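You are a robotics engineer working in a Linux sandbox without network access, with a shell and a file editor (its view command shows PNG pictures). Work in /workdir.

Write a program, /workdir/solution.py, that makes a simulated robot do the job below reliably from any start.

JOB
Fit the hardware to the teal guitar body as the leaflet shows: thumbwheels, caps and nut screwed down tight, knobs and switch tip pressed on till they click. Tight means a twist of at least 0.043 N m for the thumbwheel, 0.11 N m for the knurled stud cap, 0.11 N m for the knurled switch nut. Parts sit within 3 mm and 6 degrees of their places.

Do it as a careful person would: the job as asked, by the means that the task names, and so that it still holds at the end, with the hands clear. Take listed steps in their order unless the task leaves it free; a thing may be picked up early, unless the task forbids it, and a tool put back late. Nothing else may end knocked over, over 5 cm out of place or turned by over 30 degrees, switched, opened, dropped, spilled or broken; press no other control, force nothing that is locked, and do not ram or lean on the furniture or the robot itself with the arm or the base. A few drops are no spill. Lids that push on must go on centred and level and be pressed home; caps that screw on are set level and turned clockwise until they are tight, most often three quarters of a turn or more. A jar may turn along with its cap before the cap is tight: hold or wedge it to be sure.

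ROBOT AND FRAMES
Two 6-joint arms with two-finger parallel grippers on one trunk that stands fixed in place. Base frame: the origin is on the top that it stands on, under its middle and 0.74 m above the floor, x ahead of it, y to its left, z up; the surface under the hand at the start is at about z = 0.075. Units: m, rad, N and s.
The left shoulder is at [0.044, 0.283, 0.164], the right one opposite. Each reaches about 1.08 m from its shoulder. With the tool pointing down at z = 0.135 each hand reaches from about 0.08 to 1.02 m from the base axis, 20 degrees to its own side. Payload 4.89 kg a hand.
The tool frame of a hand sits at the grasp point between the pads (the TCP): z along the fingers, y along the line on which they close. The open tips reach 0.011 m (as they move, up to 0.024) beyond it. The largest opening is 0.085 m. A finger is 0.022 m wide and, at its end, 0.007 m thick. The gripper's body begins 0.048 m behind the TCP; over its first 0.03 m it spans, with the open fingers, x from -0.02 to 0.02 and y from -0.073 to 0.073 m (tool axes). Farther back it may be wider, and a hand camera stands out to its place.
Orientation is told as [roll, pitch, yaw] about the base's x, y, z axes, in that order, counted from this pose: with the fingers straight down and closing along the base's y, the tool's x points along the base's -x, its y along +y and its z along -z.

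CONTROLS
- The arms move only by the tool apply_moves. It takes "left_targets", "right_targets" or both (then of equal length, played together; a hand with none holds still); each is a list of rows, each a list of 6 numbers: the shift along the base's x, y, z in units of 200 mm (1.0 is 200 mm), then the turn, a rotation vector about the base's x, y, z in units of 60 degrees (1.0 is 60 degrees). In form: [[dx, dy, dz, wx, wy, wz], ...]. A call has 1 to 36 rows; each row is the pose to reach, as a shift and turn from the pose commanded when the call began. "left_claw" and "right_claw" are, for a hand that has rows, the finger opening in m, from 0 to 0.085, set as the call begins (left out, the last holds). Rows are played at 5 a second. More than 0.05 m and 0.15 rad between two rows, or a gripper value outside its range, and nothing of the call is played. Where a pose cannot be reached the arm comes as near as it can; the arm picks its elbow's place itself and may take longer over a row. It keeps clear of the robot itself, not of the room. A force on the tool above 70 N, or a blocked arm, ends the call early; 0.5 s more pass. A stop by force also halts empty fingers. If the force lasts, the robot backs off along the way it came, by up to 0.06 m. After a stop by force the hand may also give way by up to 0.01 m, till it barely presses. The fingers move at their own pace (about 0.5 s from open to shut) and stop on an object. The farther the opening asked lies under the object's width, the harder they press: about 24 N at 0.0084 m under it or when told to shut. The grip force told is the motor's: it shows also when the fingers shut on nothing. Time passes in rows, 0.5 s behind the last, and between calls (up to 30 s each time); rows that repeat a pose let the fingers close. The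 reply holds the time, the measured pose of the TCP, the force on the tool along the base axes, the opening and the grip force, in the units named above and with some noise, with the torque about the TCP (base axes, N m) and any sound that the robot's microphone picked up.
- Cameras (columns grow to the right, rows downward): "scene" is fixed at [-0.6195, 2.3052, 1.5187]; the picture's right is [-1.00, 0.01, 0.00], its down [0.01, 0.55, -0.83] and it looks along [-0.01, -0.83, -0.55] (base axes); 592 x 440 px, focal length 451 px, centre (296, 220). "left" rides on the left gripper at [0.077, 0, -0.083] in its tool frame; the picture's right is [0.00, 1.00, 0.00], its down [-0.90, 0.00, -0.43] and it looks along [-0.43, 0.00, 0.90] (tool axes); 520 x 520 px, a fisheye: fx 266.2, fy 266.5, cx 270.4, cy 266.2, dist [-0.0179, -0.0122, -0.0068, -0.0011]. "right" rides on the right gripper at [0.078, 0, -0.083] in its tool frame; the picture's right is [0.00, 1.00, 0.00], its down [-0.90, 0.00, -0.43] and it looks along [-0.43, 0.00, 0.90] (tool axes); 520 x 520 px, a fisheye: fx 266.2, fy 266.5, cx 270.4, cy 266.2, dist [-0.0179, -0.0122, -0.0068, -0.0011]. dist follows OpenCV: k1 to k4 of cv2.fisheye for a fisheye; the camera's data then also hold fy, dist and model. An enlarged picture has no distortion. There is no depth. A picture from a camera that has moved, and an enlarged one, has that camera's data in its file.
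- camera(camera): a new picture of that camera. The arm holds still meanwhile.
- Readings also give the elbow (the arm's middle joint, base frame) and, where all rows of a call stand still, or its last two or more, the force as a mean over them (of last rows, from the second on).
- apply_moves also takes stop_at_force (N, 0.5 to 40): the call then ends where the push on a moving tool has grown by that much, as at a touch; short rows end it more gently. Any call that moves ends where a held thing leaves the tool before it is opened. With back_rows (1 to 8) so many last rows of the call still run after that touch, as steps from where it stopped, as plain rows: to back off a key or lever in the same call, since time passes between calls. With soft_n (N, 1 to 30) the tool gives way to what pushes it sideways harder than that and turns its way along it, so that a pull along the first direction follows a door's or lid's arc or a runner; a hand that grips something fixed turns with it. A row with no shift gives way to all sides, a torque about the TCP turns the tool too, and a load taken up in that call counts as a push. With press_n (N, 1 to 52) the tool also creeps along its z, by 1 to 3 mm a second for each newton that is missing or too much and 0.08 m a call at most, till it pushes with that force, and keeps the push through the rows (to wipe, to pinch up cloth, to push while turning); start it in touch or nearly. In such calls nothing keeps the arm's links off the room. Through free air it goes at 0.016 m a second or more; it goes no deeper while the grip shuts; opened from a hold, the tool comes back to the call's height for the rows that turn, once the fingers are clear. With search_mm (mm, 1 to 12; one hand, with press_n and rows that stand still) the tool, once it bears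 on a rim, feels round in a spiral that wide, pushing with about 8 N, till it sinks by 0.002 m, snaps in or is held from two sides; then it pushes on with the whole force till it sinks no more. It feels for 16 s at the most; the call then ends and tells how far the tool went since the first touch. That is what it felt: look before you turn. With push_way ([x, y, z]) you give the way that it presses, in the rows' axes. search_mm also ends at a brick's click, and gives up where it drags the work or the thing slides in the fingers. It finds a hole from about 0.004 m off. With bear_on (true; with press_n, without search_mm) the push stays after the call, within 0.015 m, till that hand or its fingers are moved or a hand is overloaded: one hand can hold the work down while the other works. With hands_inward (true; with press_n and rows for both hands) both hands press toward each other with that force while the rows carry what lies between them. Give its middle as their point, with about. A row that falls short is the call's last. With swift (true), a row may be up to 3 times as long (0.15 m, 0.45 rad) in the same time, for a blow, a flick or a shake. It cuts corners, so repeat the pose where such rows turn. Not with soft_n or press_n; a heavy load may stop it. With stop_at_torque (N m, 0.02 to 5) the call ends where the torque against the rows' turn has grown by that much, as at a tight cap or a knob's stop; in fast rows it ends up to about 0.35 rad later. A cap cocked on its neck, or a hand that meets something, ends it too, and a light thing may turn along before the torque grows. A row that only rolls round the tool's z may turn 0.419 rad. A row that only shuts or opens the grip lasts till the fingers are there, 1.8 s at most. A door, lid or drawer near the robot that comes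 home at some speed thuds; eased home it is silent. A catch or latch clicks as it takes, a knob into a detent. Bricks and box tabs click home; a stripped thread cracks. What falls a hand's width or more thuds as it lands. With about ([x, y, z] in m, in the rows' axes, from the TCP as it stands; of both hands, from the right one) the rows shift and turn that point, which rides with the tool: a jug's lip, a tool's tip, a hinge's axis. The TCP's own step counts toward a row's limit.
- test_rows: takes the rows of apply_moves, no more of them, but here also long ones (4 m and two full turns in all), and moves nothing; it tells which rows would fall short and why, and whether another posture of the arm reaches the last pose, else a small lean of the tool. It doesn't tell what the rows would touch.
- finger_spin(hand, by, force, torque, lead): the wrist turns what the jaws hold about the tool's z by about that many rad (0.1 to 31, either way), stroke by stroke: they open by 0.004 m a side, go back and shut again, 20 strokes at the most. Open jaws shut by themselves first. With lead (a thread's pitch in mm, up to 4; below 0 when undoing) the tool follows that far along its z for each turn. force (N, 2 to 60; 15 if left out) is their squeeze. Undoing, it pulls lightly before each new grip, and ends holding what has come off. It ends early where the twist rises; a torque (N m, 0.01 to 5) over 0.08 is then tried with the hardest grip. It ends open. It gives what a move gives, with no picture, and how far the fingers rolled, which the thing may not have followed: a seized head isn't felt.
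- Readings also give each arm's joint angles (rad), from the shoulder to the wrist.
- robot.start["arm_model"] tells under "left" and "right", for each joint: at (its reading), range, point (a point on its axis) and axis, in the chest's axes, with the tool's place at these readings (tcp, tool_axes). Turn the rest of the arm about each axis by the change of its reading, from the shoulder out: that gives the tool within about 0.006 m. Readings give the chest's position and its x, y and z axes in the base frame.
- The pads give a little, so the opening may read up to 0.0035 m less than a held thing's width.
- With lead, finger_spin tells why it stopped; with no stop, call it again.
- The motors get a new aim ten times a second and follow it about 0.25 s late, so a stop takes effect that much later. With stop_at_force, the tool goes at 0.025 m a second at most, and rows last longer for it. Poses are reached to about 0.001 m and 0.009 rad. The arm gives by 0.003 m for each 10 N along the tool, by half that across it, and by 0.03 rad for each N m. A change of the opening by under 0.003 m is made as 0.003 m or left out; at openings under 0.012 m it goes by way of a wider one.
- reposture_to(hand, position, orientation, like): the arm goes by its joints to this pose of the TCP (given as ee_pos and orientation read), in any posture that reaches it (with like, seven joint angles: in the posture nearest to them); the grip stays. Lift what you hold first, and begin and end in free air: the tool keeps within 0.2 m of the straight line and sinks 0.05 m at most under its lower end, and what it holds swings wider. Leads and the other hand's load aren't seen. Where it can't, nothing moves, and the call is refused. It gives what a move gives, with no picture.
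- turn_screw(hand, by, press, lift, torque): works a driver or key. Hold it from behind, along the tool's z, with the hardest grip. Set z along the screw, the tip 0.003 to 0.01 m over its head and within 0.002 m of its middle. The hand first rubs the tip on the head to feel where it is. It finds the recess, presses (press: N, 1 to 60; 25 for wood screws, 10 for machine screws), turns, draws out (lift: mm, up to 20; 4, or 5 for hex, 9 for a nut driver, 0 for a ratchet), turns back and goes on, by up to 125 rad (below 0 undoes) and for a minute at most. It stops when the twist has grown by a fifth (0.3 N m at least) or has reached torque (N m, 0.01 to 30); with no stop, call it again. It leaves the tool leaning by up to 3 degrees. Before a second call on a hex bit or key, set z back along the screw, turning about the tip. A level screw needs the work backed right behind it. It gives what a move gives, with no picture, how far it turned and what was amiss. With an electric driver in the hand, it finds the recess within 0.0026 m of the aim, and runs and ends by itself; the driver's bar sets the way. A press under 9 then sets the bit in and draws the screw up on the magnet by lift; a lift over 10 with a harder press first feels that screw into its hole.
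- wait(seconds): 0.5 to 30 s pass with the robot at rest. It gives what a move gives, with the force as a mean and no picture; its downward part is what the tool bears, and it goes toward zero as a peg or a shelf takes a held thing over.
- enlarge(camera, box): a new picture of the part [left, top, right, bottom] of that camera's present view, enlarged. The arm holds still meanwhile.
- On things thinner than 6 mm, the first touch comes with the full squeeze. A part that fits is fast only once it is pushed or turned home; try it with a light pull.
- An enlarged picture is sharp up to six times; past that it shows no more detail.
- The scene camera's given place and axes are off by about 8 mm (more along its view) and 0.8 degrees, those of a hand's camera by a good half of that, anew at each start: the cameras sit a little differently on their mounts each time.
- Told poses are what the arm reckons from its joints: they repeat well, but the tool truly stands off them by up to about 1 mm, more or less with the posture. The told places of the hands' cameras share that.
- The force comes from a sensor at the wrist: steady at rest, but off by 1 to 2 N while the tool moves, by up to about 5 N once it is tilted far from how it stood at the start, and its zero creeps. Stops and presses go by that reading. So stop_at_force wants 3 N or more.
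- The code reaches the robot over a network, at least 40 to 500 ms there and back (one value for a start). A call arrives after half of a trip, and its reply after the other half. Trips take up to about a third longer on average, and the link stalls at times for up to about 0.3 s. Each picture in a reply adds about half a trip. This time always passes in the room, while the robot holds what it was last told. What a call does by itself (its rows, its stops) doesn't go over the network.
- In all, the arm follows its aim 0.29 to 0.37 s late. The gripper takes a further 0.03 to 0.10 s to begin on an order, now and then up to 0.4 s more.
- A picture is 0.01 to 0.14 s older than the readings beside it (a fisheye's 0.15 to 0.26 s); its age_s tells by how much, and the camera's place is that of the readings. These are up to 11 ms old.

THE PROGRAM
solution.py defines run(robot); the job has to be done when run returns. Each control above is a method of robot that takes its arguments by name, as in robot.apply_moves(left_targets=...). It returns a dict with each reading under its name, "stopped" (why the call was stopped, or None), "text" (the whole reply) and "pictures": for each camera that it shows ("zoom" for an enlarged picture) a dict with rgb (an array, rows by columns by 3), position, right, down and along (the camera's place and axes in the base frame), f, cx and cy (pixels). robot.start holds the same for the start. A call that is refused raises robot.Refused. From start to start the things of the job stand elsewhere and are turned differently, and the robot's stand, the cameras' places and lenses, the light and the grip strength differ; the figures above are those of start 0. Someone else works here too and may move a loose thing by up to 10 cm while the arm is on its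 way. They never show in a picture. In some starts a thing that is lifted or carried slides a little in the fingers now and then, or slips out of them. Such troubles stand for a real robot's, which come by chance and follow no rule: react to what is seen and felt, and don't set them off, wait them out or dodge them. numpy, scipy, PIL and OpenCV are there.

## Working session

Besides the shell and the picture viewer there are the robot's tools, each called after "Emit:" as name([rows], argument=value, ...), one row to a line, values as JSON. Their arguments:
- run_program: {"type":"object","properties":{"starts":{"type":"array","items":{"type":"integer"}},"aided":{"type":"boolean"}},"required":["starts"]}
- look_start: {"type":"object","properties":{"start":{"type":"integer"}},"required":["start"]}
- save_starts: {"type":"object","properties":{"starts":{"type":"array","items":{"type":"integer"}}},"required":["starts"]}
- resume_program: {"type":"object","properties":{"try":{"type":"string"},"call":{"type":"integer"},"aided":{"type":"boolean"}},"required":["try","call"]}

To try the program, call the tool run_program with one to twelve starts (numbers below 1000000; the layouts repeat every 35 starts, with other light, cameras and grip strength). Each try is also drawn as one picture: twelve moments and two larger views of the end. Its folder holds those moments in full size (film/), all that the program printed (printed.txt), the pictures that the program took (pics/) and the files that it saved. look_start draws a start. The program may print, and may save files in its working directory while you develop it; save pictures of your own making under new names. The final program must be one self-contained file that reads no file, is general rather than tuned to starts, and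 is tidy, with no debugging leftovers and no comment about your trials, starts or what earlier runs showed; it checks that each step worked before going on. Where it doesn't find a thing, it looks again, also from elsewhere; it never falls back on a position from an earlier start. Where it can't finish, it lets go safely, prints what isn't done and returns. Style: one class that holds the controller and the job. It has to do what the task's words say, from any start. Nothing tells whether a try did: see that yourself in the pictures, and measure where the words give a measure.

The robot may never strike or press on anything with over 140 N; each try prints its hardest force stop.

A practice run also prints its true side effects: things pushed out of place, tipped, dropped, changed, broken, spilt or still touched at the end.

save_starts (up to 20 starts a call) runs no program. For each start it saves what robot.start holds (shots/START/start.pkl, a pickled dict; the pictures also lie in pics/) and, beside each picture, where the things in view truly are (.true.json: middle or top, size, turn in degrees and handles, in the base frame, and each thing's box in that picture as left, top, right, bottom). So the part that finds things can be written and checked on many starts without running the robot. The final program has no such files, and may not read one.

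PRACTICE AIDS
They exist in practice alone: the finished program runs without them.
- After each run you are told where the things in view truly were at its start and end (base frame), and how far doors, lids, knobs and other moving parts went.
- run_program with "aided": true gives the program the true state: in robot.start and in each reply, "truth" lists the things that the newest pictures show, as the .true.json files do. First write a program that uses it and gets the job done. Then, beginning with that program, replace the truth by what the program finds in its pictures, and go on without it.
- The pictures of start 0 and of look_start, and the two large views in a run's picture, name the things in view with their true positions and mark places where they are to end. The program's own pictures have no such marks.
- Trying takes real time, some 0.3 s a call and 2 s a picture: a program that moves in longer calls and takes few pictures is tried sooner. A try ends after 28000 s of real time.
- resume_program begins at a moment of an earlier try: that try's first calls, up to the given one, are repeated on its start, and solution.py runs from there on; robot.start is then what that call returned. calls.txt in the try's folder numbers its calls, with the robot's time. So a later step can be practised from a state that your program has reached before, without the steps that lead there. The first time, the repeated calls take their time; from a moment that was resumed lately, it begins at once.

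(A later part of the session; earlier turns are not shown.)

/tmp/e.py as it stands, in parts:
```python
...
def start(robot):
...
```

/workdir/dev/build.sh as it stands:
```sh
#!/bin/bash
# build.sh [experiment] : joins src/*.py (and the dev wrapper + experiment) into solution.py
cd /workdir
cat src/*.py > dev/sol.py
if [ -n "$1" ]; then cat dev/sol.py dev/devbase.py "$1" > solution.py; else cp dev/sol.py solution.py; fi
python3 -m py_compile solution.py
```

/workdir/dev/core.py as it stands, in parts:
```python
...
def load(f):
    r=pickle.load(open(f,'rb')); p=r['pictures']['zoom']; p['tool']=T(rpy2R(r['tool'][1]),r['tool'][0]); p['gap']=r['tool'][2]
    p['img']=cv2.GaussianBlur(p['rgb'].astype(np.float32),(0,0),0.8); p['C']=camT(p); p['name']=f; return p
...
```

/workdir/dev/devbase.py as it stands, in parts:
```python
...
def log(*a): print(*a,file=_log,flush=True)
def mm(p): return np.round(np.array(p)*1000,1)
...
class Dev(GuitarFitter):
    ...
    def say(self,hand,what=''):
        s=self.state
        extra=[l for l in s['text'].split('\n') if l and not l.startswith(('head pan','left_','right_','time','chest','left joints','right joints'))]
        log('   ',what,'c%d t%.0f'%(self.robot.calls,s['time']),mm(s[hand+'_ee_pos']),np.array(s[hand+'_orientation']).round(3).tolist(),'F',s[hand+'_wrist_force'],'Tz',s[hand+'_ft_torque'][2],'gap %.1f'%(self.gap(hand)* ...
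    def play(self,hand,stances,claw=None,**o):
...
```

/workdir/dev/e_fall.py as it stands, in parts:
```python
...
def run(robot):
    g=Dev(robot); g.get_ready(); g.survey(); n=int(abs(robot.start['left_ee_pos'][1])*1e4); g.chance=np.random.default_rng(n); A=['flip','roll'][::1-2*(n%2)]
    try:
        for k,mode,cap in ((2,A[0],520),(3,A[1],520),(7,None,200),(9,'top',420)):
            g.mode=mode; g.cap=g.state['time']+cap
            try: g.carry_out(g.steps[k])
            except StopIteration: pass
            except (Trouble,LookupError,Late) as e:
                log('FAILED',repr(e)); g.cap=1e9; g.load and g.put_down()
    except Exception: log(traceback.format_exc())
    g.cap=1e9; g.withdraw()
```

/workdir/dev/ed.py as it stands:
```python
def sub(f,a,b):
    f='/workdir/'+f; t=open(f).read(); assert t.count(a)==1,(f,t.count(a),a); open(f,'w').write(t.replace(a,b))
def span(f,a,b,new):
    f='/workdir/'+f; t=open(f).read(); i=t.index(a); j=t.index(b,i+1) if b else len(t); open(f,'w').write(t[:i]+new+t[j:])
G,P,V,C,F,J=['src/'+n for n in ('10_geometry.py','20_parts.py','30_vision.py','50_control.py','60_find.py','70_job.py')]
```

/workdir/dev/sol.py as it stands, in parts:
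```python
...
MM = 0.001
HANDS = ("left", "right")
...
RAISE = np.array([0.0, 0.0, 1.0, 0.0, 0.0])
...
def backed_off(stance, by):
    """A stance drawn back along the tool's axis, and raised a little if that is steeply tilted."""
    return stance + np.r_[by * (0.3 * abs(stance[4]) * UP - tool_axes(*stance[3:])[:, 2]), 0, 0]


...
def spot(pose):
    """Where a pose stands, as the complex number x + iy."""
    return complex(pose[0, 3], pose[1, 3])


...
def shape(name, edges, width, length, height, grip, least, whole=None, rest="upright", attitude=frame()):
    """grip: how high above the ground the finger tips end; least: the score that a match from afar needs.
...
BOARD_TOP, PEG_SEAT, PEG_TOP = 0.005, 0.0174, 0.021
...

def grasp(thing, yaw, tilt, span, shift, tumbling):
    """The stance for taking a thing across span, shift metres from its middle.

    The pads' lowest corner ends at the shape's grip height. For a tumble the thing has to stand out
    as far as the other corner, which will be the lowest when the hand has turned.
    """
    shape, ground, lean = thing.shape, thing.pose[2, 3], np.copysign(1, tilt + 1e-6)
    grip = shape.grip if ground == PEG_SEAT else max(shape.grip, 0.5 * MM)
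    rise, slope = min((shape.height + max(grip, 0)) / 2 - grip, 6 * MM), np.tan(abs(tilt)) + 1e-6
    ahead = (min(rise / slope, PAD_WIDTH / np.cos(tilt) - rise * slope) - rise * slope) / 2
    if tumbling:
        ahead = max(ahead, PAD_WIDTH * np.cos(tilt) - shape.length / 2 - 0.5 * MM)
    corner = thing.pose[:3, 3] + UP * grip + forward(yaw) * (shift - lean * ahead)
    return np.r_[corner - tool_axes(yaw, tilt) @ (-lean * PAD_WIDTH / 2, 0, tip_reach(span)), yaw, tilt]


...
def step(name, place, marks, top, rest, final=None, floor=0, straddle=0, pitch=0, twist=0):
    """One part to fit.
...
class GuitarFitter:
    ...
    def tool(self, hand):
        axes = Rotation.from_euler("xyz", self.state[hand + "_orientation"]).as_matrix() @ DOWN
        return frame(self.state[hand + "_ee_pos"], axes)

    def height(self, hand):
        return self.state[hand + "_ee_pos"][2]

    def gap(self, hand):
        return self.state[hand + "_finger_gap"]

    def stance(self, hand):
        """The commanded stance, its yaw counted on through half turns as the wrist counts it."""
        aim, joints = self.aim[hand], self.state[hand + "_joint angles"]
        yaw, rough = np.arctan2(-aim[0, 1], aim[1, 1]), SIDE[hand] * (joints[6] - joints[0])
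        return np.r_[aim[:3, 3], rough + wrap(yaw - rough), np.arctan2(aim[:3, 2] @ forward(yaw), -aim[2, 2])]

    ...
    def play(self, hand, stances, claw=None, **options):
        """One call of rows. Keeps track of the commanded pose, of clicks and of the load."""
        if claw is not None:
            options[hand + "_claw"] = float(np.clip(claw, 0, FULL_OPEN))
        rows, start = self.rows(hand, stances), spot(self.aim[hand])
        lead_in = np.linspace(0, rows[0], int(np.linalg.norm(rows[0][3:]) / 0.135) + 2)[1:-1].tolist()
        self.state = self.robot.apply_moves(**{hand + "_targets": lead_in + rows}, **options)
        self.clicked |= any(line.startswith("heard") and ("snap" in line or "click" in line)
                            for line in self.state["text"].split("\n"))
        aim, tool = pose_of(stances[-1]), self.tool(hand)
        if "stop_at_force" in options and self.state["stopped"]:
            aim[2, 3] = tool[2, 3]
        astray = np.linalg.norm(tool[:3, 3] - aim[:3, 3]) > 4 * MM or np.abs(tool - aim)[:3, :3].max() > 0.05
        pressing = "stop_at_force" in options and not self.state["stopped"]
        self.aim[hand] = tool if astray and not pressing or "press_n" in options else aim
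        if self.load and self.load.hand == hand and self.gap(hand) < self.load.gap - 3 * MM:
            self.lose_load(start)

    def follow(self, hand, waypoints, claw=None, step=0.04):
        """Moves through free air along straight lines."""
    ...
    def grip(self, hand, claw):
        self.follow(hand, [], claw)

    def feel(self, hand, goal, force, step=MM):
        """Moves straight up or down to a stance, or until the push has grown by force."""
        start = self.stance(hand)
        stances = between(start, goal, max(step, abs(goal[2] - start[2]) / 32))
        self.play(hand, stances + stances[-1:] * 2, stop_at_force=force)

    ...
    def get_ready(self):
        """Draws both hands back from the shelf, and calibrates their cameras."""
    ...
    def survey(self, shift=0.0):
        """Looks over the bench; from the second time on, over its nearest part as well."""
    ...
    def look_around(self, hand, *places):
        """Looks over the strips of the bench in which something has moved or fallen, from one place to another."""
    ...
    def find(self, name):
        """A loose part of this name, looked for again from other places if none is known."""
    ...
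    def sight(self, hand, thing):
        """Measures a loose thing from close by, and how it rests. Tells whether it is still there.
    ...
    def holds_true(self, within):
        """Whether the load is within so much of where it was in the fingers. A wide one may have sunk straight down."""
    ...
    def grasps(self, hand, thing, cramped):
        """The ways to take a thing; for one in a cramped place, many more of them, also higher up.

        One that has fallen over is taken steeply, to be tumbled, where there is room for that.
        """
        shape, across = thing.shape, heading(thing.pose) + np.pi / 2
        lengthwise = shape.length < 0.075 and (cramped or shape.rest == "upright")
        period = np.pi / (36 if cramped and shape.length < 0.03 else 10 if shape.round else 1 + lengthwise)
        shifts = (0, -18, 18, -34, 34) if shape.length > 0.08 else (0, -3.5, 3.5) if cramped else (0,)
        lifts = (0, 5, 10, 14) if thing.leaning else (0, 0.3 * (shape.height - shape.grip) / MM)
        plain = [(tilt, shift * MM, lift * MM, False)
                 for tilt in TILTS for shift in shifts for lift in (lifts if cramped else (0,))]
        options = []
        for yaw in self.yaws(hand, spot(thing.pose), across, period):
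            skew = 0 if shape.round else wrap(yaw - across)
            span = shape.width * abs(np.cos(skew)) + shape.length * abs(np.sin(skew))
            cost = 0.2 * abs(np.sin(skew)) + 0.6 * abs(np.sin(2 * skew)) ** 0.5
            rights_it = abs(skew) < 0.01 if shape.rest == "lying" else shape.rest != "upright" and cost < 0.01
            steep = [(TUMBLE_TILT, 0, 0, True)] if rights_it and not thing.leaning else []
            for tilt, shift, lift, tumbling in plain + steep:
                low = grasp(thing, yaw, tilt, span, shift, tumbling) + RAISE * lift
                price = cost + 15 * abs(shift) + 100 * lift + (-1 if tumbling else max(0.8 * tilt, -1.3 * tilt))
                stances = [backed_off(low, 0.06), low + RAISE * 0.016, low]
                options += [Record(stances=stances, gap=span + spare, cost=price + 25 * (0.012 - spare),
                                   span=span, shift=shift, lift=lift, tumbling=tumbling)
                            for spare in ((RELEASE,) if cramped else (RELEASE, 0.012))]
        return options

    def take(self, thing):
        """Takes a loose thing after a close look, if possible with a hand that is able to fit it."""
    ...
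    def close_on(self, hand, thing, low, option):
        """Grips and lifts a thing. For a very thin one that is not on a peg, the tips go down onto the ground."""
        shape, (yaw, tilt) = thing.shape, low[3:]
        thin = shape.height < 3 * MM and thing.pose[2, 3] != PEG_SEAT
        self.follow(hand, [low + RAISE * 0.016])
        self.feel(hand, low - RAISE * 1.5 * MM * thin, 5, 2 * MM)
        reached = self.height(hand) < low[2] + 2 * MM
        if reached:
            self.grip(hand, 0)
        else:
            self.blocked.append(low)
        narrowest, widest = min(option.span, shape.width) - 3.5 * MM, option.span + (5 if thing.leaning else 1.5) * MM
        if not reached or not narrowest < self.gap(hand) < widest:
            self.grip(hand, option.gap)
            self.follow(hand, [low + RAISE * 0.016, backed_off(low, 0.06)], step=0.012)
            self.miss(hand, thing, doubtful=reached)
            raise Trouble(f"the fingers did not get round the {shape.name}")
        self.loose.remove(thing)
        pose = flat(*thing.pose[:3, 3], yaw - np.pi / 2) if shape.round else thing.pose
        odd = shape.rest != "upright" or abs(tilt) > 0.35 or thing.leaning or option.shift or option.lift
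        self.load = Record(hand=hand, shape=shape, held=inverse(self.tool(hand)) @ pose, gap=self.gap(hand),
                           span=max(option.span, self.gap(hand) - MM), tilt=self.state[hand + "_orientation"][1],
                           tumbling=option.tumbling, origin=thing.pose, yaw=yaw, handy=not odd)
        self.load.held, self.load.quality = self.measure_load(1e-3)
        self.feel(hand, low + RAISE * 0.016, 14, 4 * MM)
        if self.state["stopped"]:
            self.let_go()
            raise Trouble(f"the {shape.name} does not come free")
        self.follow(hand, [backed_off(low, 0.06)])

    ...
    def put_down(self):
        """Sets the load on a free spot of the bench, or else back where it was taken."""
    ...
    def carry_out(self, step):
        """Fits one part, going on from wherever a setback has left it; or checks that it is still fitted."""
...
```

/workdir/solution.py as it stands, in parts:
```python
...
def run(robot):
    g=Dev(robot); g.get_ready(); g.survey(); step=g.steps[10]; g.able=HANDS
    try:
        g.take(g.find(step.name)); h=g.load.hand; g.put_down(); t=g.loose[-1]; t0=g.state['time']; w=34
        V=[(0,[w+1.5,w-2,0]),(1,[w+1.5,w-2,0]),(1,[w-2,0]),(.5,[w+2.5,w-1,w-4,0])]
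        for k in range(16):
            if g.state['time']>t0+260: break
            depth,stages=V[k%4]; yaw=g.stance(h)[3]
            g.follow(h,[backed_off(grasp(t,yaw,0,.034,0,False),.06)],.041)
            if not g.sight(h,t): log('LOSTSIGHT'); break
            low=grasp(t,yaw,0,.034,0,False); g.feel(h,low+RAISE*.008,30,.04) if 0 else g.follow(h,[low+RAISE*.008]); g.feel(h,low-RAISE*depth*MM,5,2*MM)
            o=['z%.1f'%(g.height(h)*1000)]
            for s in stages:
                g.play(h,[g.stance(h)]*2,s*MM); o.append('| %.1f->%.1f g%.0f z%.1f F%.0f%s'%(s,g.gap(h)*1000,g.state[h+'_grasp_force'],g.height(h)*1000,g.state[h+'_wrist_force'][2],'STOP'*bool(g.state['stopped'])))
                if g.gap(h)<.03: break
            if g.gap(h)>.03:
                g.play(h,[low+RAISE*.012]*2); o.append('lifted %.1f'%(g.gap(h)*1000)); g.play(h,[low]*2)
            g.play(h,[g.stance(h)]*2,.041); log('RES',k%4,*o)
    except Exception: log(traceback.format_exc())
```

Emit:
run_program(starts=[25,60,3,16], aided=true)

```text
start 25: the program ran to its end; ended at 119 s after 92 calls; force stops 1, the hardest at 70 N; side effects: none; picture: runs/038_start25/film.png
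truly, at the start (base frame, m): black pickup middle [0.518, 0.437, 0.013], turned -112.0 degrees; pickup ring middle [0.228, 0.335, 0.004], turned 156.0 degrees; silver pickup middle [0.388, 0.295, 0.013], turned -41.0 degrees; pickup ring middle [0.36, 0.395, 0.004], turned 110.0 degrees; saddle bridge middle [0.184, 0.109, 0.007], turned 175.0 degrees; tailpiece middle [0.108, 0.225, 0.008], turned 130.0 degrees; round switch plate middle [0.358, -0.3, 0.018], turned -74.0 degrees; thumbwheel middle [0.416, -0.283, 0.02], turned -74.0 degrees; knurled stud cap middle [0.224, -0.312, 0.006], turned 111.0 degrees; thumbwheel middle [0.432, -0.341, 0.02], turned -74.0 degrees; knurled stud cap middle [0.215, -0.064, 0.006], turned 32.0 degrees; knurled switch nut middle [0.375, -0.357, 0.02], turned -74.0 degrees; gold control knob middle [0.516, -0.381, 0.008], turned 26.0 degrees; gold control knob middle [0.285, -0.332, 0.008], turned -164.0 degrees; black control knob middle [0.28, -0.261, 0.008], turned 18.0 degrees; guard rail middle [0.539, -0.51, 0.074], turned 0.0 degrees
truly, at the end (base frame, m): black pickup middle [0.518, 0.437, 0.013], turned -112.0 degrees; pickup ring middle [0.228, 0.335, 0.004], turned 156.0 degrees; silver pickup middle [0.388, 0.295, 0.013], turned -41.0 degrees; pickup ring middle [0.36, 0.395, 0.004], turned 110.0 degrees; saddle bridge middle [0.184, 0.109, 0.007], turned 175.0 degrees; tailpiece middle [0.108, 0.225, 0.008], turned 130.0 degrees; round switch plate middle [0.193, -0.166, 0.001], turned -36.0 degrees; thumbwheel middle [0.416, -0.283, 0.02], turned -74.0 degrees; knurled stud cap middle [0.224, -0.312, 0.006], turned 111.0 degrees; thumbwheel middle [0.432, -0.341, 0.02], turned -74.0 degrees; knurled stud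 cap middle [0.215, -0.064, 0.006], turned 32.0 degrees; knurled switch nut middle [0.375, -0.357, 0.02], turned -74.0 degrees; switch tip middle [0.121, -0.176, 0.005], turned -123.0 degrees; gold control knob middle [0.516, -0.381, 0.008], turned 26.0 degrees; gold control knob middle [0.285, -0.332, 0.008], turned -164.0 degrees; black control knob middle [0.28, -0.261, 0.008], turned 18.0 degrees

start 60: the program ran to its end; ended at 276 s after 209 calls; force stops 1, the hardest at 70 N; side effects: none; picture: runs/038_start60/film.png
truly, at the start (base frame, m): black pickup middle [0.518, 0.437, 0.013], turned -112.0 degrees; pickup ring middle [0.228, 0.335, 0.004], turned 156.0 degrees; silver pickup middle [0.388, 0.295, 0.013], turned -41.0 degrees; pickup ring middle [0.36, 0.395, 0.004], turned 110.0 degrees; saddle bridge middle [0.184, 0.109, 0.007], turned 175.0 degrees; round switch plate middle [0.358, -0.3, 0.018], turned -74.0 degrees; thumbwheel middle [0.416, -0.283, 0.02], turned -74.0 degrees; knurled stud cap middle [0.224, -0.312, 0.006], turned 111.0 degrees; thumbwheel middle [0.432, -0.341, 0.02], turned -74.0 degrees; knurled stud cap middle [0.215, -0.064, 0.006], turned 32.0 degrees; knurled switch nut middle [0.375, -0.357, 0.02], turned -74.0 degrees; switch tip middle [0.121, -0.176, 0.005], turned -123.0 degrees; gold control knob middle [0.516, -0.381, 0.008], turned 26.0 degrees; gold control knob middle [0.285, -0.332, 0.008], turned -164.0 degrees; black control knob middle [0.28, -0.261, 0.008], turned 18.0 degrees; guitar body leaflet middle [0.678, 0.0, 0.208], turned -92.0 degrees
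truly, at the end (base frame, m): black pickup middle [0.518, 0.437, 0.013], turned -112.0 degrees; pickup ring middle [0.228, 0.335, 0.004], turned 156.0 degrees; silver pickup middle [0.388, 0.295, 0.013], turned -41.0 degrees; pickup ring middle [0.36, 0.395, 0.004], turned 110.0 degrees; saddle bridge middle [0.184, 0.109, 0.007], turned 175.0 degrees; tailpiece middle [0.108, 0.225, 0.008], turned 130.0 degrees; round switch plate middle [0.191, -0.148, 0.001], turned -46.0 degrees; thumbwheel middle [0.416, -0.283, 0.02], turned -74.0 degrees; knurled stud cap middle [0.224, -0.312, 0.006], turned 111.0 degrees; thumbwheel middle [0.432, -0.341, 0.02], turned -74.0 degrees; knurled stud cap middle [0.215, -0.064, 0.006], turned 32.0 degrees; knurled switch nut middle [0.375, -0.357, 0.02], turned -74.0 degrees; switch tip middle [0.121, -0.176, 0.005], turned -123.0 degrees; gold control knob middle [0.516, -0.381, 0.008], turned 26.0 degrees; gold control knob middle [0.285, -0.332, 0.008], turned -164.0 degrees; black control knob middle [0.28, -0.261, 0.008], turned 18.0 degrees

start 3: the program ran to its end; ended at 188 s after 107 calls; force stops 0; side effects: none; picture: runs/038_start3/film.png
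truly, at the start (base frame, m): black pickup middle [0.448, 0.465, 0.013], turned 72.0 degrees; pickup ring middle [0.211, 0.307, 0.004], turned -157.0 degrees; silver pickup middle [0.591, 0.331, 0.013], turned 172.0 degrees; pickup ring middle [0.462, 0.343, 0.004], turned -120.0 degrees; saddle bridge middle [0.2, 0.467, 0.007], turned 144.0 degrees; tailpiece middle [0.329, 0.345, 0.008], turned 101.0 degrees; round switch plate middle [0.466, -0.282, 0.018], turned -74.0 degrees; thumbwheel middle [0.524, -0.265, 0.02], turned -74.0 degrees; knurled stud cap middle [0.337, -0.303, 0.006], turned 91.0 degrees; thumbwheel middle [0.541, -0.323, 0.02], turned -74.0 degrees; knurled stud cap middle [0.363, -0.194, 0.006], turned -171.0 degrees; knurled switch nut middle [0.483, -0.34, 0.02], turned -74.0 degrees; switch tip middle [0.219, -0.169, 0.005], turned -86.0 degrees; gold control knob middle [0.32, -0.209, 0.008], turned 172.0 degrees; gold control knob middle [0.388, -0.318, 0.008], turned 140.0 degrees; black control knob middle [0.379, -0.267, 0.008], turned -153.0 degrees
truly, at the end (base frame, m): black pickup middle [0.448, 0.465, 0.013], turned 72.0 degrees; pickup ring middle [0.211, 0.307, 0.004], turned -157.0 degrees; silver pickup middle [0.591, 0.331, 0.013], turned 172.0 degrees; pickup ring middle [0.462, 0.343, 0.004], turned -120.0 degrees; saddle bridge middle [0.2, 0.467, 0.007], turned 144.0 degrees; tailpiece middle [0.329, 0.345, 0.008], turned 101.0 degrees; round switch plate middle [0.433, -0.181, 0.001], turned -73.0 degrees; thumbwheel middle [0.524, -0.265, 0.02], turned -74.0 degrees; knurled stud cap middle [0.337, -0.303, 0.006], turned 91.0 degrees; thumbwheel middle [0.541, -0.323, 0.02], turned -74.0 degrees; knurled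 stud cap middle [0.363, -0.194, 0.006], turned -171.0 degrees; knurled switch nut middle [0.483, -0.34, 0.02], turned -74.0 degrees; switch tip middle [0.219, -0.169, 0.005], turned -86.0 degrees; gold control knob middle [0.32, -0.209, 0.008], turned 172.0 degrees; gold control knob middle [0.388, -0.318, 0.008], turned 140.0 degrees; black control knob middle [0.379, -0.267, 0.008], turned -153.0 degrees

start 16: the program ran to its end; ended at 150 s after 106 calls; force stops 0; side effects: none; picture: runs/038_start16/film.png
truly, at the start (base frame, m): black pickup middle [0.237, 0.655, 0.013], turned -117.0 degrees; pickup ring middle [0.183, 0.491, 0.004], turned 86.0 degrees; silver pickup middle [0.554, 0.579, 0.013], turned -71.0 degrees; pickup ring middle [0.45, 0.697, 0.004], turned -74.0 degrees; saddle bridge middle [0.202, 0.357, 0.007], turned 111.0 degrees; tailpiece middle [0.404, 0.565, 0.008], turned 16.0 degrees; round switch plate middle [0.519, -0.023, 0.018], turned -92.0 degrees; thumbwheel middle [0.579, -0.025, 0.02], turned -92.0 degrees; knurled stud cap middle [0.17, 0.051, 0.006], turned 16.0 degrees; thumbwheel middle [0.577, -0.085, 0.02], turned -92.0 degrees; knurled stud cap middle [0.397, -0.09, 0.006], turned 72.0 degrees; knurled switch nut middle [0.517, -0.083, 0.02], turned -92.0 degrees; switch tip middle [0.39, -0.035, 0.005], turned -106.0 degrees; gold control knob middle [0.583, -0.155, 0.008], turned 104.0 degrees; gold control knob middle [0.401, 0.005, 0.008], turned 22.0 degrees; black control knob middle [0.467, -0.17, 0.008], turned -2.0 degrees
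truly, at the end (base frame, m): black pickup middle [0.237, 0.655, 0.013], turned -117.0 degrees; pickup ring middle [0.183, 0.491, 0.004], turned 86.0 degrees; silver pickup middle [0.554, 0.579, 0.013], turned -71.0 degrees; pickup ring middle [0.45, 0.697, 0.004], turned -74.0 degrees; saddle bridge middle [0.202, 0.357, 0.007], turned 111.0 degrees; tailpiece middle [0.404, 0.565, 0.008], turned 16.0 degrees; round switch plate middle [0.304, -0.055, 0.017], turned -144.0 degrees; thumbwheel middle [0.579, -0.025, 0.02], turned -92.0 degrees; knurled stud cap middle [0.17, 0.051, 0.006], turned 16.0 degrees; thumbwheel middle [0.577, -0.085, 0.02], turned -92.0 degrees; knurled stud cap middle [0.397, -0.09, 0.006], turned 72.0 degrees; knurled switch nut middle [0.517, -0.083, 0.02], turned -92.0 degrees; switch tip middle [0.39, -0.035, 0.005], turned -106.0 degrees; gold control knob middle [0.583, -0.155, 0.008], turned 104.0 degrees; gold control knob middle [0.401, 0.005, 0.008], turned 22.0 degrees; black control knob middle [0.467, -0.17, 0.008], turned -2.0 degrees
```

```bash
cd /workdir; for s in 25 60 3 16; do echo == $s; grep "RES\|LOST\|Error\|Trouble" runs/038_start$s/log.txt | sort -s -k2,2 | cut -c1-200; done
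```

```text
== 25
LOSTSIGHT
RES 0 z23.8 | 35.5->36.0 g0 z23.0 F0 | 32.0->32.8 g1 z23.4 F1 | 0.0->0.0 g15 z26.0 F1STOP
== 60
RES 0 z23.5 | 35.5->35.7 g0 z23.5 F0 | 32.0->32.7 g2 z23.6 F1 | 0.0->9.6 g5 z26.4 F1STOP
RES 0 z26.4 | 35.5->35.7 g0 z26.3 F1 | 32.0->31.5 g0 z26.3 F1 | 0.0->0.0 g26 z26.3 F1
RES 0 z25.9 | 35.5->35.1 g0 z25.9 F1 | 32.0->32.4 g0 z25.8 F1 | 0.0->0.0 g24 z25.8 F0
RES 0 z26.2 | 35.5->36.0 g0 z26.2 F0 | 32.0->32.1 g0 z26.2 F1 | 0.0->0.0 g26 z26.1 F1
RES 1 z23.2 | 35.5->36.0 g0 z23.1 F0 | 32.0->32.7 g2 z23.5 F1 | 0.0->0.0 g22 z25.8 F9
RES 1 z25.3 | 35.5->36.0 g0 z25.3 F1 | 32.0->32.1 g0 z25.3 F1 | 0.0->0.0 g22 z25.8 F2
RES 1 z25.3 | 35.5->35.1 g0 z25.3 F1 | 32.0->32.4 g0 z25.2 F1 | 0.0->0.0 g22 z25.8 F3
RES 1 z25.1 | 35.5->35.1 g0 z25.1 F1 | 32.0->32.4 g0 z25.1 F1 | 0.0->0.0 g22 z25.9 F3
RES 2 z22.8 | 32.0->32.1 g1 z24.2 F5 | 0.0->0.0 g22 z25.8 F11
RES 2 z24.8 | 32.0->32.1 g0 z24.8 F1 | 0.0->0.0 g22 z25.9 F3
RES 2 z25.0 | 32.0->32.1 g0 z24.9 F1 | 0.0->0.0 g22 z25.8 F3
RES 2 z25.3 | 32.0->32.1 g0 z25.2 F1 | 0.0->0.0 g22 z25.7 F5
RES 3 z23.3 | 36.5->36.9 g0 z23.3 F1 | 33.0->32.7 g0 z23.3 F1 | 30.0->29.7 g0 z25.5 F1STOP
RES 3 z25.9 | 36.5->36.9 g0 z25.8 F1 | 33.0->32.7 g0 z25.8 F1 | 30.0->30.0 g0 z25.7 F1 | 0.0->0.0 g26 z25.8 F0
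RES 3 z25.7 | 36.5->36.9 g0 z25.6 F0 | 33.0->32.7 g0 z25.6 F0 | 30.0->30.0 g0 z25.6 F0 | 0.0->0.0 g22 z26.0 F2
RES 3 z25.1 | 36.5->36.9 g0 z25.0 F0 | 33.0->32.7 g0 z25.0 F0 | 30.0->30.0 g0 z25.1 F1 | 0.0->0.0 g22 z25.6 F3
== 3
LOSTSIGHT
RES 0 z23.7 | 35.5->36.0 g0 z23.7 F-0 | 32.0->31.9 g1 z24.3 F2 | 0.0->0.0 g24 z25.9 F8
RES 1 z22.3 | 35.5->36.0 g0 z22.8 F2 | 32.0->31.2 g4 z24.8 F5 | 0.0->0.0 g24 z25.7 F9
RES 2 z22.3 | 32.0->32.9 g2 z23.4 F2 | 0.0->0.0 g24 z25.7 F10
== 16
LOSTSIGHT
RES 0 z23.7 | 35.5->35.1 g0 z23.7 F0 | 32.0->32.4 g1 z24.8 F3 | 0.0->0.0 g30 z25.8 F7
RES 1 z23.1 | 35.5->35.9 g1 z23.0 F2 | 32.0->32.7 g0 z23.5 F3 | 0.0->1.9 g34 z24.2 F7
```

```bash
cd /workdir/dev && python3 - <<'E'
from ed import *
sub(C,'''        pressing = "stop_at_force" in options and not self.state["stopped"]
        self.aim[hand] = tool if astray and not pressing or "press_n" in options else aim
''','''        feeling, stopped = "stop_at_force" in options, self.state["stopped"]
        moved_by_itself = "press_n" in options or (stopped and astray if feeling else stopped or astray)
        self.aim[hand] = tool if moved_by_itself else aim
''')
E
cat > e_plate.py <<'E'
def run(robot):
    g=Dev(robot); g.get_ready(); g.survey(); step=g.steps[10]; g.able=HANDS
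    try:
        g.take(g.find(step.name)); h=g.load.hand; g.put_down(); t=g.loose[-1]; t0=g.state['time']; w=34
        V=[(4,0,[w-2,0]),(7,0,[w-2,0]),(7,0,[0]),(3,.3,[w-2,0]),(3,.7,[w-2,0])]
        n=int(abs(robot.start['left_ee_pos'][1])*1e4); yaw=g.stance(h)[3]
        for k in range(n,n+15):
            if g.state['time']>t0+230: break
            depth,tilt,stages=V[k%5]
            g.follow(h,[backed_off(grasp(t,yaw,tilt,.034,0,False),.06)],.046)
            if not g.sight(h,t):
                log('LOSTSIGHT'); g.loose.remove(t); g.look_around(h,spot(t.pose)); t=[x for x in g.loose if x.shape.name==step.name][0]; continue
            low=grasp(t,yaw,tilt,.034,0,False); g.follow(h,[low+RAISE*.006],.037); deep=low-RAISE*depth*MM; g.feel(h,deep,40)
            o=['z%.1f F%.0f'%(g.height(h)*1000,g.state[h+'_wrist_force'][2])]
            for s in stages:
                g.play(h,[g.stance(h)]*2,s*MM,stop_at_force=40); o.append('| %.1f->%.1f g%.0f z%.1f F%.0f%s'%(s,g.gap(h)*1000,g.state[h+'_grasp_force'],g.height(h)*1000,g.state[h+'_wrist_force'][2],'STOP'*bool(g.state['stopped'])))
                if g.gap(h)<.03: break
            held=g.gap(h)>.03
            g.play(h,[low+RAISE*.012]*3)
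            if held: o.append('lifted %.1f'%(g.gap(h)*1000)); g.play(h,[low+RAISE*.001]*3)
            g.play(h,[g.stance(h)]*2,.046); g.play(h,[low+RAISE*.012]*2); log('RES',k%5,*o)
    except Exception: log(traceback.format_exc())
E
cd .. && dev/build.sh dev/e_plate.py
```

```text
(no output)
```

Emit:
run_program(starts=[25,60,3,16])

```text
start 25: the program ran to its end; ended at 144 s after 110 calls; force stops 0; side effects: none; picture: runs/039_start25/film.png
truly, at the start (base frame, m): black pickup middle [0.518, 0.437, 0.013], turned -112.0 degrees; pickup ring middle [0.228, 0.335, 0.004], turned 156.0 degrees; silver pickup middle [0.388, 0.295, 0.013], turned -41.0 degrees; pickup ring middle [0.36, 0.395, 0.004], turned 110.0 degrees; saddle bridge middle [0.184, 0.109, 0.007], turned 175.0 degrees; tailpiece middle [0.108, 0.225, 0.008], turned 130.0 degrees; round switch plate middle [0.358, -0.3, 0.018], turned -74.0 degrees; thumbwheel middle [0.416, -0.283, 0.02], turned -74.0 degrees; knurled stud cap middle [0.224, -0.312, 0.006], turned 111.0 degrees; thumbwheel middle [0.432, -0.341, 0.02], turned -74.0 degrees; knurled stud cap middle [0.215, -0.064, 0.006], turned 32.0 degrees; knurled switch nut middle [0.375, -0.357, 0.02], turned -74.0 degrees; gold control knob middle [0.516, -0.381, 0.008], turned 26.0 degrees; gold control knob middle [0.285, -0.332, 0.008], turned -164.0 degrees; black control knob middle [0.28, -0.261, 0.008], turned 18.0 degrees; guard rail middle [0.539, -0.51, 0.074], turned 0.0 degrees
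truly, at the end (base frame, m): black pickup middle [0.518, 0.437, 0.013], turned -112.0 degrees; pickup ring middle [0.228, 0.335, 0.004], turned 156.0 degrees; silver pickup middle [0.388, 0.295, 0.013], turned -41.0 degrees; pickup ring middle [0.36, 0.395, 0.004], turned 110.0 degrees; saddle bridge middle [0.184, 0.109, 0.007], turned 175.0 degrees; tailpiece middle [0.108, 0.225, 0.008], turned 130.0 degrees; round switch plate middle [0.198, -0.18, 0.017], turned -150.0 degrees; thumbwheel middle [0.416, -0.283, 0.02], turned -74.0 degrees; knurled stud cap middle [0.224, -0.312, 0.006], turned 111.0 degrees; thumbwheel middle [0.432, -0.341, 0.02], turned -74.0 degrees; knurled stud cap middle [0.215, -0.064, 0.006], turned 32.0 degrees; knurled switch nut middle [0.375, -0.357, 0.02], turned -74.0 degrees; switch tip middle [0.121, -0.176, 0.005], turned -123.0 degrees; gold control knob middle [0.516, -0.381, 0.008], turned 26.0 degrees; gold control knob middle [0.285, -0.332, 0.008], turned -164.0 degrees; black control knob middle [0.28, -0.261, 0.008], turned 18.0 degrees

start 60: the program ran to its end; ended at 330 s after 225 calls; force stops 2, the hardest at 70 N; side effects: none; picture: runs/039_start60/film.png
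truly, at the start (base frame, m): black pickup middle [0.518, 0.437, 0.013], turned -112.0 degrees; pickup ring middle [0.228, 0.335, 0.004], turned 156.0 degrees; silver pickup middle [0.388, 0.295, 0.013], turned -41.0 degrees; pickup ring middle [0.36, 0.395, 0.004], turned 110.0 degrees; saddle bridge middle [0.184, 0.109, 0.007], turned 175.0 degrees; round switch plate middle [0.358, -0.3, 0.018], turned -74.0 degrees; thumbwheel middle [0.416, -0.283, 0.02], turned -74.0 degrees; knurled stud cap middle [0.224, -0.312, 0.006], turned 111.0 degrees; thumbwheel middle [0.432, -0.341, 0.02], turned -74.0 degrees; knurled stud cap middle [0.215, -0.064, 0.006], turned 32.0 degrees; knurled switch nut middle [0.375, -0.357, 0.02], turned -74.0 degrees; switch tip middle [0.121, -0.176, 0.005], turned -123.0 degrees; gold control knob middle [0.516, -0.381, 0.008], turned 26.0 degrees; gold control knob middle [0.285, -0.332, 0.008], turned -164.0 degrees; black control knob middle [0.28, -0.261, 0.008], turned 18.0 degrees; guitar body leaflet middle [0.678, 0.0, 0.208], turned -92.0 degrees
truly, at the end (base frame, m): black pickup middle [0.518, 0.437, 0.013], turned -112.0 degrees; pickup ring middle [0.228, 0.335, 0.004], turned 156.0 degrees; silver pickup middle [0.388, 0.295, 0.013], turned -41.0 degrees; pickup ring middle [0.36, 0.395, 0.004], turned 110.0 degrees; saddle bridge middle [0.184, 0.109, 0.007], turned 175.0 degrees; tailpiece middle [0.108, 0.225, 0.008], turned 130.0 degrees; round switch plate middle [0.177, -0.125, 0.001], turned -46.0 degrees; thumbwheel middle [0.416, -0.283, 0.02], turned -74.0 degrees; knurled stud cap middle [0.224, -0.312, 0.006], turned 111.0 degrees; thumbwheel middle [0.432, -0.341, 0.02], turned -74.0 degrees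; knurled stud cap middle [0.215, -0.064, 0.006], turned 32.0 degrees; knurled switch nut middle [0.375, -0.357, 0.02], turned -74.0 degrees; switch tip middle [0.121, -0.176, 0.005], turned -123.0 degrees; gold control knob middle [0.516, -0.381, 0.008], turned 26.0 degrees; gold control knob middle [0.285, -0.332, 0.008], turned -164.0 degrees; black control knob middle [0.28, -0.261, 0.008], turned 18.0 degrees

start 3: the program ran to its end; ended at 243 s after 133 calls; force stops 1, the hardest at 70 N; side effects: none; picture: runs/039_start3/film.png
truly, at the start (base frame, m): black pickup middle [0.448, 0.465, 0.013], turned 72.0 degrees; pickup ring middle [0.211, 0.307, 0.004], turned -157.0 degrees; silver pickup middle [0.591, 0.331, 0.013], turned 172.0 degrees; pickup ring middle [0.462, 0.343, 0.004], turned -120.0 degrees; saddle bridge middle [0.2, 0.467, 0.007], turned 144.0 degrees; tailpiece middle [0.329, 0.345, 0.008], turned 101.0 degrees; round switch plate middle [0.466, -0.282, 0.018], turned -74.0 degrees; thumbwheel middle [0.524, -0.265, 0.02], turned -74.0 degrees; knurled stud cap middle [0.337, -0.303, 0.006], turned 91.0 degrees; thumbwheel middle [0.541, -0.323, 0.02], turned -74.0 degrees; knurled stud cap middle [0.363, -0.194, 0.006], turned -171.0 degrees; knurled switch nut middle [0.483, -0.34, 0.02], turned -74.0 degrees; switch tip middle [0.219, -0.169, 0.005], turned -86.0 degrees; gold control knob middle [0.32, -0.209, 0.008], turned 172.0 degrees; gold control knob middle [0.388, -0.318, 0.008], turned 140.0 degrees; black control knob middle [0.379, -0.267, 0.008], turned -153.0 degrees
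truly, at the end (base frame, m): black pickup middle [0.448, 0.465, 0.013], turned 72.0 degrees; pickup ring middle [0.211, 0.307, 0.004], turned -157.0 degrees; silver pickup middle [0.591, 0.331, 0.013], turned 172.0 degrees; pickup ring middle [0.462, 0.343, 0.004], turned -120.0 degrees; saddle bridge middle [0.2, 0.467, 0.007], turned 144.0 degrees; tailpiece middle [0.329, 0.345, 0.008], turned 101.0 degrees; round switch plate middle [0.433, -0.176, 0.001], turned -75.0 degrees; thumbwheel middle [0.524, -0.265, 0.02], turned -74.0 degrees; knurled stud cap middle [0.337, -0.303, 0.006], turned 91.0 degrees; thumbwheel middle [0.541, -0.323, 0.02], turned -74.0 degrees; knurled stud cap middle [0.363, -0.194, 0.006], turned -171.0 degrees; knurled switch nut middle [0.483, -0.34, 0.02], turned -74.0 degrees; switch tip middle [0.219, -0.169, 0.005], turned -86.0 degrees; gold control knob middle [0.32, -0.209, 0.008], turned 172.0 degrees; gold control knob middle [0.388, -0.318, 0.008], turned 140.0 degrees; black control knob middle [0.379, -0.267, 0.008], turned -153.0 degrees

start 16: the program ran to its end; ended at 357 s after 226 calls; force stops 2, the hardest at 70 N; side effects: none; picture: runs/039_start16/film.png
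truly, at the start (base frame, m): black pickup middle [0.237, 0.655, 0.013], turned -117.0 degrees; pickup ring middle [0.183, 0.491, 0.004], turned 86.0 degrees; silver pickup middle [0.554, 0.579, 0.013], turned -71.0 degrees; pickup ring middle [0.45, 0.697, 0.004], turned -74.0 degrees; saddle bridge middle [0.202, 0.357, 0.007], turned 111.0 degrees; tailpiece middle [0.404, 0.565, 0.008], turned 16.0 degrees; round switch plate middle [0.519, -0.023, 0.018], turned -92.0 degrees; thumbwheel middle [0.579, -0.025, 0.02], turned -92.0 degrees; knurled stud cap middle [0.17, 0.051, 0.006], turned 16.0 degrees; thumbwheel middle [0.577, -0.085, 0.02], turned -92.0 degrees; knurled stud cap middle [0.397, -0.09, 0.006], turned 72.0 degrees; knurled switch nut middle [0.517, -0.083, 0.02], turned -92.0 degrees; switch tip middle [0.39, -0.035, 0.005], turned -106.0 degrees; gold control knob middle [0.583, -0.155, 0.008], turned 104.0 degrees; gold control knob middle [0.401, 0.005, 0.008], turned 22.0 degrees; black control knob middle [0.467, -0.17, 0.008], turned -2.0 degrees
truly, at the end (base frame, m): black pickup middle [0.237, 0.655, 0.013], turned -117.0 degrees; pickup ring middle [0.183, 0.491, 0.004], turned 86.0 degrees; silver pickup middle [0.554, 0.579, 0.013], turned -71.0 degrees; pickup ring middle [0.45, 0.697, 0.004], turned -74.0 degrees; saddle bridge middle [0.202, 0.357, 0.007], turned 111.0 degrees; tailpiece middle [0.404, 0.565, 0.008], turned 16.0 degrees; round switch plate middle [0.308, -0.09, 0.001], turned -55.0 degrees; thumbwheel middle [0.579, -0.025, 0.02], turned -92.0 degrees; knurled stud cap middle [0.17, 0.051, 0.006], turned 16.0 degrees; thumbwheel middle [0.577, -0.085, 0.02], turned -92.0 degrees; knurled stud cap middle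 [0.397, -0.09, 0.006], turned 72.0 degrees; knurled switch nut middle [0.517, -0.083, 0.02], turned -92.0 degrees; switch tip middle [0.39, -0.035, 0.005], turned -106.0 degrees; gold control knob middle [0.583, -0.155, 0.008], turned 104.0 degrees; gold control knob middle [0.401, 0.005, 0.008], turned 22.0 degrees; black control knob middle [0.467, -0.17, 0.008], turned -2.0 degrees
```

```bash
cd /workdir; for s in 25 60 3 16; do grep "RES\|LOST\|Error\|Trouble" runs/039_start$s/log.txt | sed "s/$/ [$s]/"; done | sort -s -k2,2 | cut -c1-200
```

```text
RES 0 z22.9 F10 | 32.0->31.9 g6 z23.3 F11 | 0.0->25.2 g20 z25.9 F18 [25]
RES 0 z22.7 F10 | 32.0->32.7 g3 z23.2 F12 | 0.0->0.0 g23 z25.9 F1STOP [60]
RES 0 z22.7 F11 | 32.0->32.7 g3 z23.2 F13 | 0.0->0.0 g23 z25.7 F22 [60]
RES 0 z22.9 F10 | 32.0->33.3 g4 z23.4 F11 | 0.0->0.0 g23 z25.8 F2STOP [60]
RES 0 z22.8 F9 | 32.0->31.6 g7 z24.1 F13 | 0.0->3.2 g4 z25.7 F19 [3]
RES 0 z22.8 F9 | 32.0->30.0 g4 z25.3 F16 | 0.0->0.0 g12 z26.1 F1STOP [16]
RES 0 z22.7 F9 | 32.0->32.1 g0 z24.9 F3STOP | 0.0->0.0 g30 z25.8 F5 [16]
RES 0 z22.9 F9 | 32.0->32.4 g0 z25.1 F3STOP | 0.0->0.0 g30 z26.0 F6 [16]
RES 1 z22.9 F20 | 32.0->35.1 g6 z23.1 F19 | 0.0->2.0 g7 z24.2 F0STOP [25]
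RES 1 z23.0 F24 | 32.0->33.3 g3 z23.9 F7STOP | 0.0->0.0 g22 z25.9 F2STOP [60]
RES 1 z22.9 F23 | 32.0->29.1 g1 z25.1 F6STOP [60]
RES 1 z22.6 F20 | 32.0->30.3 g0 z25.4 F2STOP | 0.0->0.0 g22 z25.7 F11 [60]
RES 1 z22.4 F17 | 32.0->33.1 g0 z24.1 F3STOP | 0.0->0.0 g27 z25.5 F7 [3]
RES 1 z22.7 F17 | 32.0->31.3 g6 z24.7 F22 | 0.0->0.0 g30 z26.0 F0STOP [16]
RES 1 z23.3 F19 | 32.0->30.8 g7 z24.9 F24 | 0.0->0.3 g6 z25.9 F24 [16]
RES 2 z22.9 F23 | 0.0->0.0 g22 z25.5 F5STOP [60]
RES 2 z22.7 F25 | 0.0->0.0 g23 z25.9 F5STOP [60]
RES 2 z22.7 F17 | 0.0->0.0 g1 z26.8 F0STOP [16]
RES 2 z22.7 F2 | 0.0->0.0 g30 z25.7 F10 [16]
RES 2 z22.9 F18 | 0.0->0.0 g5 z26.0 F0STOP [16]
RES 3 z25.1 F8 | 32.0->32.7 g5 z25.6 F9 | 0.0->32.7 g29 z25.4 F11 lifted 32.7 [60]
RES 3 z25.0 F7 | 32.0->32.7 g4 z25.4 F8 | 0.0->32.7 g28 z25.6 F10 lifted 32.7 [60]
RES 3 z24.9 F7 | 32.0->32.9 g2 z25.3 F2STOP | 0.0->32.9 g33 z25.5 F1 lifted 32.9 [3]
RES 3 z25.2 F5 | 32.0->32.7 g10 z25.9 F7 | 0.0->32.7 g36 z25.9 F9 lifted 0.0 [16]
RES 3 z25.1 F6 | 32.0->31.3 g4 z26.3 F10 | 0.0->0.0 g30 z27.6 F14 [16]
RES 4 z24.6 F8 | 32.0->32.7 g1 z24.9 F11 | 0.0->32.7 g30 z25.0 F11 lifted 32.7 [60]
RES 4 z24.3 F9 | 32.0->32.7 g4 z24.6 F10 | 0.0->32.7 g29 z25.0 F12 lifted 32.7 [60]
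RES 4 z24.5 F9 | 32.0->32.7 g6 z24.8 F10 | 0.0->32.7 g28 z24.9 F12 lifted 32.7 [60]
RES 4 z24.3 F8 | 32.0->32.9 g7 z24.7 F8 | 0.0->32.9 g31 z24.8 F11 lifted 32.9 [3]
RES 4 z24.5 F6 | 32.0->33.2 g3 z24.9 F-0STOP | 0.0->32.7 g40 z25.2 F-0 lifted 32.7 [16]
RES 4 z24.4 F6 | 32.0->32.7 g35 z25.1 F7 | 0.0->32.7 g37 z25.3 F10 lifted 0.0 [16]
    raise Trouble(f"the {hand} arm did not get where it was sent") [3]
LOSTSIGHT [16]
LOSTSIGHT [16]
LOSTSIGHT [16]
LOSTSIGHT [25]
LOSTSIGHT [3]
LOSTSIGHT [60]
LOSTSIGHT [60]
    log('LOSTSIGHT'); g.loose.remove(t); g.look_around(h,spot(t.pose)); t=[x for x in g.loose if x.shape.name==step.name][0]; continue [25]
IndexError: list index out of range [25]
<run_path>.Trouble: the right arm did not get where it was sent [3]
```

```bash
cd /workdir/dev; python3 - <<'E'
from ed import *
sub(C,'''        astray = np.linalg.norm(tool[:3, 3] - aim[:3, 3]) > 4 * MM or np.abs(tool - aim)[:3, :3].max() > 0.05
''','''        give = (4 + 0.3 * np.linalg.norm(self.state[hand + "_wrist_force"])) * MM
        astray = np.linalg.norm(tool[:3, 3] - aim[:3, 3]) > give or np.abs(tool - aim)[:3, :3].max() > 0.05
''')
sub(P,'''def grasp(thing, yaw, tilt, span, shift, tumbling):''','''def lies_flat(thing):
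    """Whether a thing stands out so little from the ground that upright fingers would ride over it."""
    return thing.shape.height < 3 * MM and thing.pose[2, 3] != PEG_SEAT


def grasp(thing, yaw, tilt, span, shift, tumbling):''')
sub(J,'''        One that has fallen over is taken steeply, to be tumbled, where there is room for that.
''','''        One that has fallen over is taken steeply, to be tumbled, where there is room for that;
        one that lies flat is taken with the corners of the pads.
''')
sub(J,'''        plain = [(tilt, shift * MM, lift * MM, False)
                 for tilt in TILTS for shift in shifts for lift in (lifts if cramped else (0,))]
''','''        plain = [(tilt, shift * MM, lift * MM, False) for tilt in TILTS if abs(tilt) > 0.5 or not lies_flat(thing)
                 for shift in shifts for lift in (lifts if cramped else (0,))]
''')
span(J,'''        """Grips and lifts a thing. For a very thin''','''        else:
            self.blocked.append(low)''','''        """Grips and lifts a thing. For one that lies flat, the tips bear on the ground and close gently."""
        shape, (yaw, tilt), flat_lying = thing.shape, low[3:], lies_flat(thing)
        self.follow(hand, [low + RAISE * 0.016], shape.width + 4 * MM if flat_lying else None)
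        self.feel(hand, low - RAISE * 3 * MM * flat_lying, 25 if flat_lying else 5, 2 * MM)
        reached = self.height(hand) < low[2] + 2 * MM
        if reached and flat_lying:
            self.grip(hand, shape.width - 2 * MM)
        if reached:
            self.grip(hand, 0)
''')
sub(J,'tumbling=option.tumbling, origin=thing.pose, yaw=yaw, handy=not odd)','tumbling=option.tumbling, origin=thing.pose, yaw=yaw, handy=flat_lying or not odd)')
sub(J,'self.feel(hand, low + RAISE * 0.016, 14, 4 * MM)','self.feel(hand, low + RAISE * 0.016, 28 if flat_lying else 14, 4 * MM)')
E
cat > e_plate.py <<'E'
class Late(Exception): pass
_go=Dev.go
def go(self,*a,**k):
    if self.state['time']>self.cap: raise Late()
    return _go(self,*a,**k)
Dev.go=go; Dev.cap=400
def run(robot):
    g=Dev(robot); g.get_ready(); g.survey(); step=g.steps[10]; g.able=HANDS; g.cap=g.state['time']+260
    try:
        for k in range(4):
            try:
                g.take(g.find(step.name)); log('TOOK',k,g.holds_true(1.3*MM),mm(g.load.held[:3,3])); g.put_down()
            except Trouble as e: log('TROUBLE',k,e)
        g.carry_out(step); log('DONE')
    except Exception: log(traceback.format_exc())
E
cd .. && dev/build.sh dev/e_plate.py; sed -n '/def close_on/,/def lose_load/p' dev/sol.py; awk 'length>120{print FILENAME": "FNR}' dev/sol.py
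```

```text
    def close_on(self, hand, thing, low, option):
        """Grips and lifts a thing. For one that lies flat, the tips bear on the ground and close gently."""
        shape, (yaw, tilt), flat_lying = thing.shape, low[3:], lies_flat(thing)
        self.follow(hand, [low + RAISE * 0.016], shape.width + 4 * MM if flat_lying else None)
        self.feel(hand, low - RAISE * 3 * MM * flat_lying, 25 if flat_lying else 5, 2 * MM)
        reached = self.height(hand) < low[2] + 2 * MM
        if reached and flat_lying:
            self.grip(hand, shape.width - 2 * MM)
        if reached:
            self.grip(hand, 0)
        else:
            self.blocked.append(low)
        narrowest, widest = min(option.span, shape.width) - 3.5 * MM, option.span + (5 if thing.leaning else 1.5) * MM
        if not reached or not narrowest < self.gap(hand) < widest:
            self.grip(hand, option.gap)
            self.follow(hand, [low + RAISE * 0.016, backed_off(low, 0.06)], step=0.012)
            self.miss(hand, thing, doubtful=reached)
            raise Trouble(f"the fingers did not get round the {shape.name}")
        self.loose.remove(thing)
        pose = flat(*thing.pose[:3, 3], yaw - np.pi / 2) if shape.round else thing.pose
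        odd = shape.rest != "upright" or abs(tilt) > 0.35 or thing.leaning or option.shift or option.lift
        self.load = Record(hand=hand, shape=shape, held=inverse(self.tool(hand)) @ pose, gap=self.gap(hand),
                           span=max(option.span, self.gap(hand) - MM), tilt=self.state[hand + "_orientation"][1],
                           tumbling=option.tumbling, origin=thing.pose, yaw=yaw, handy=flat_lying or not odd)
        self.load.held, self.load.quality = self.measure_load(1e-3)
        self.feel(hand, low + RAISE * 0.016, 28 if flat_lying else 14, 4 * MM)
        if self.state["stopped"]:
            self.let_go()
            raise Trouble(f"the {shape.name} does not come free")
        self.follow(hand, [backed_off(low, 0.06)])

    def lose_load(self, since):
```

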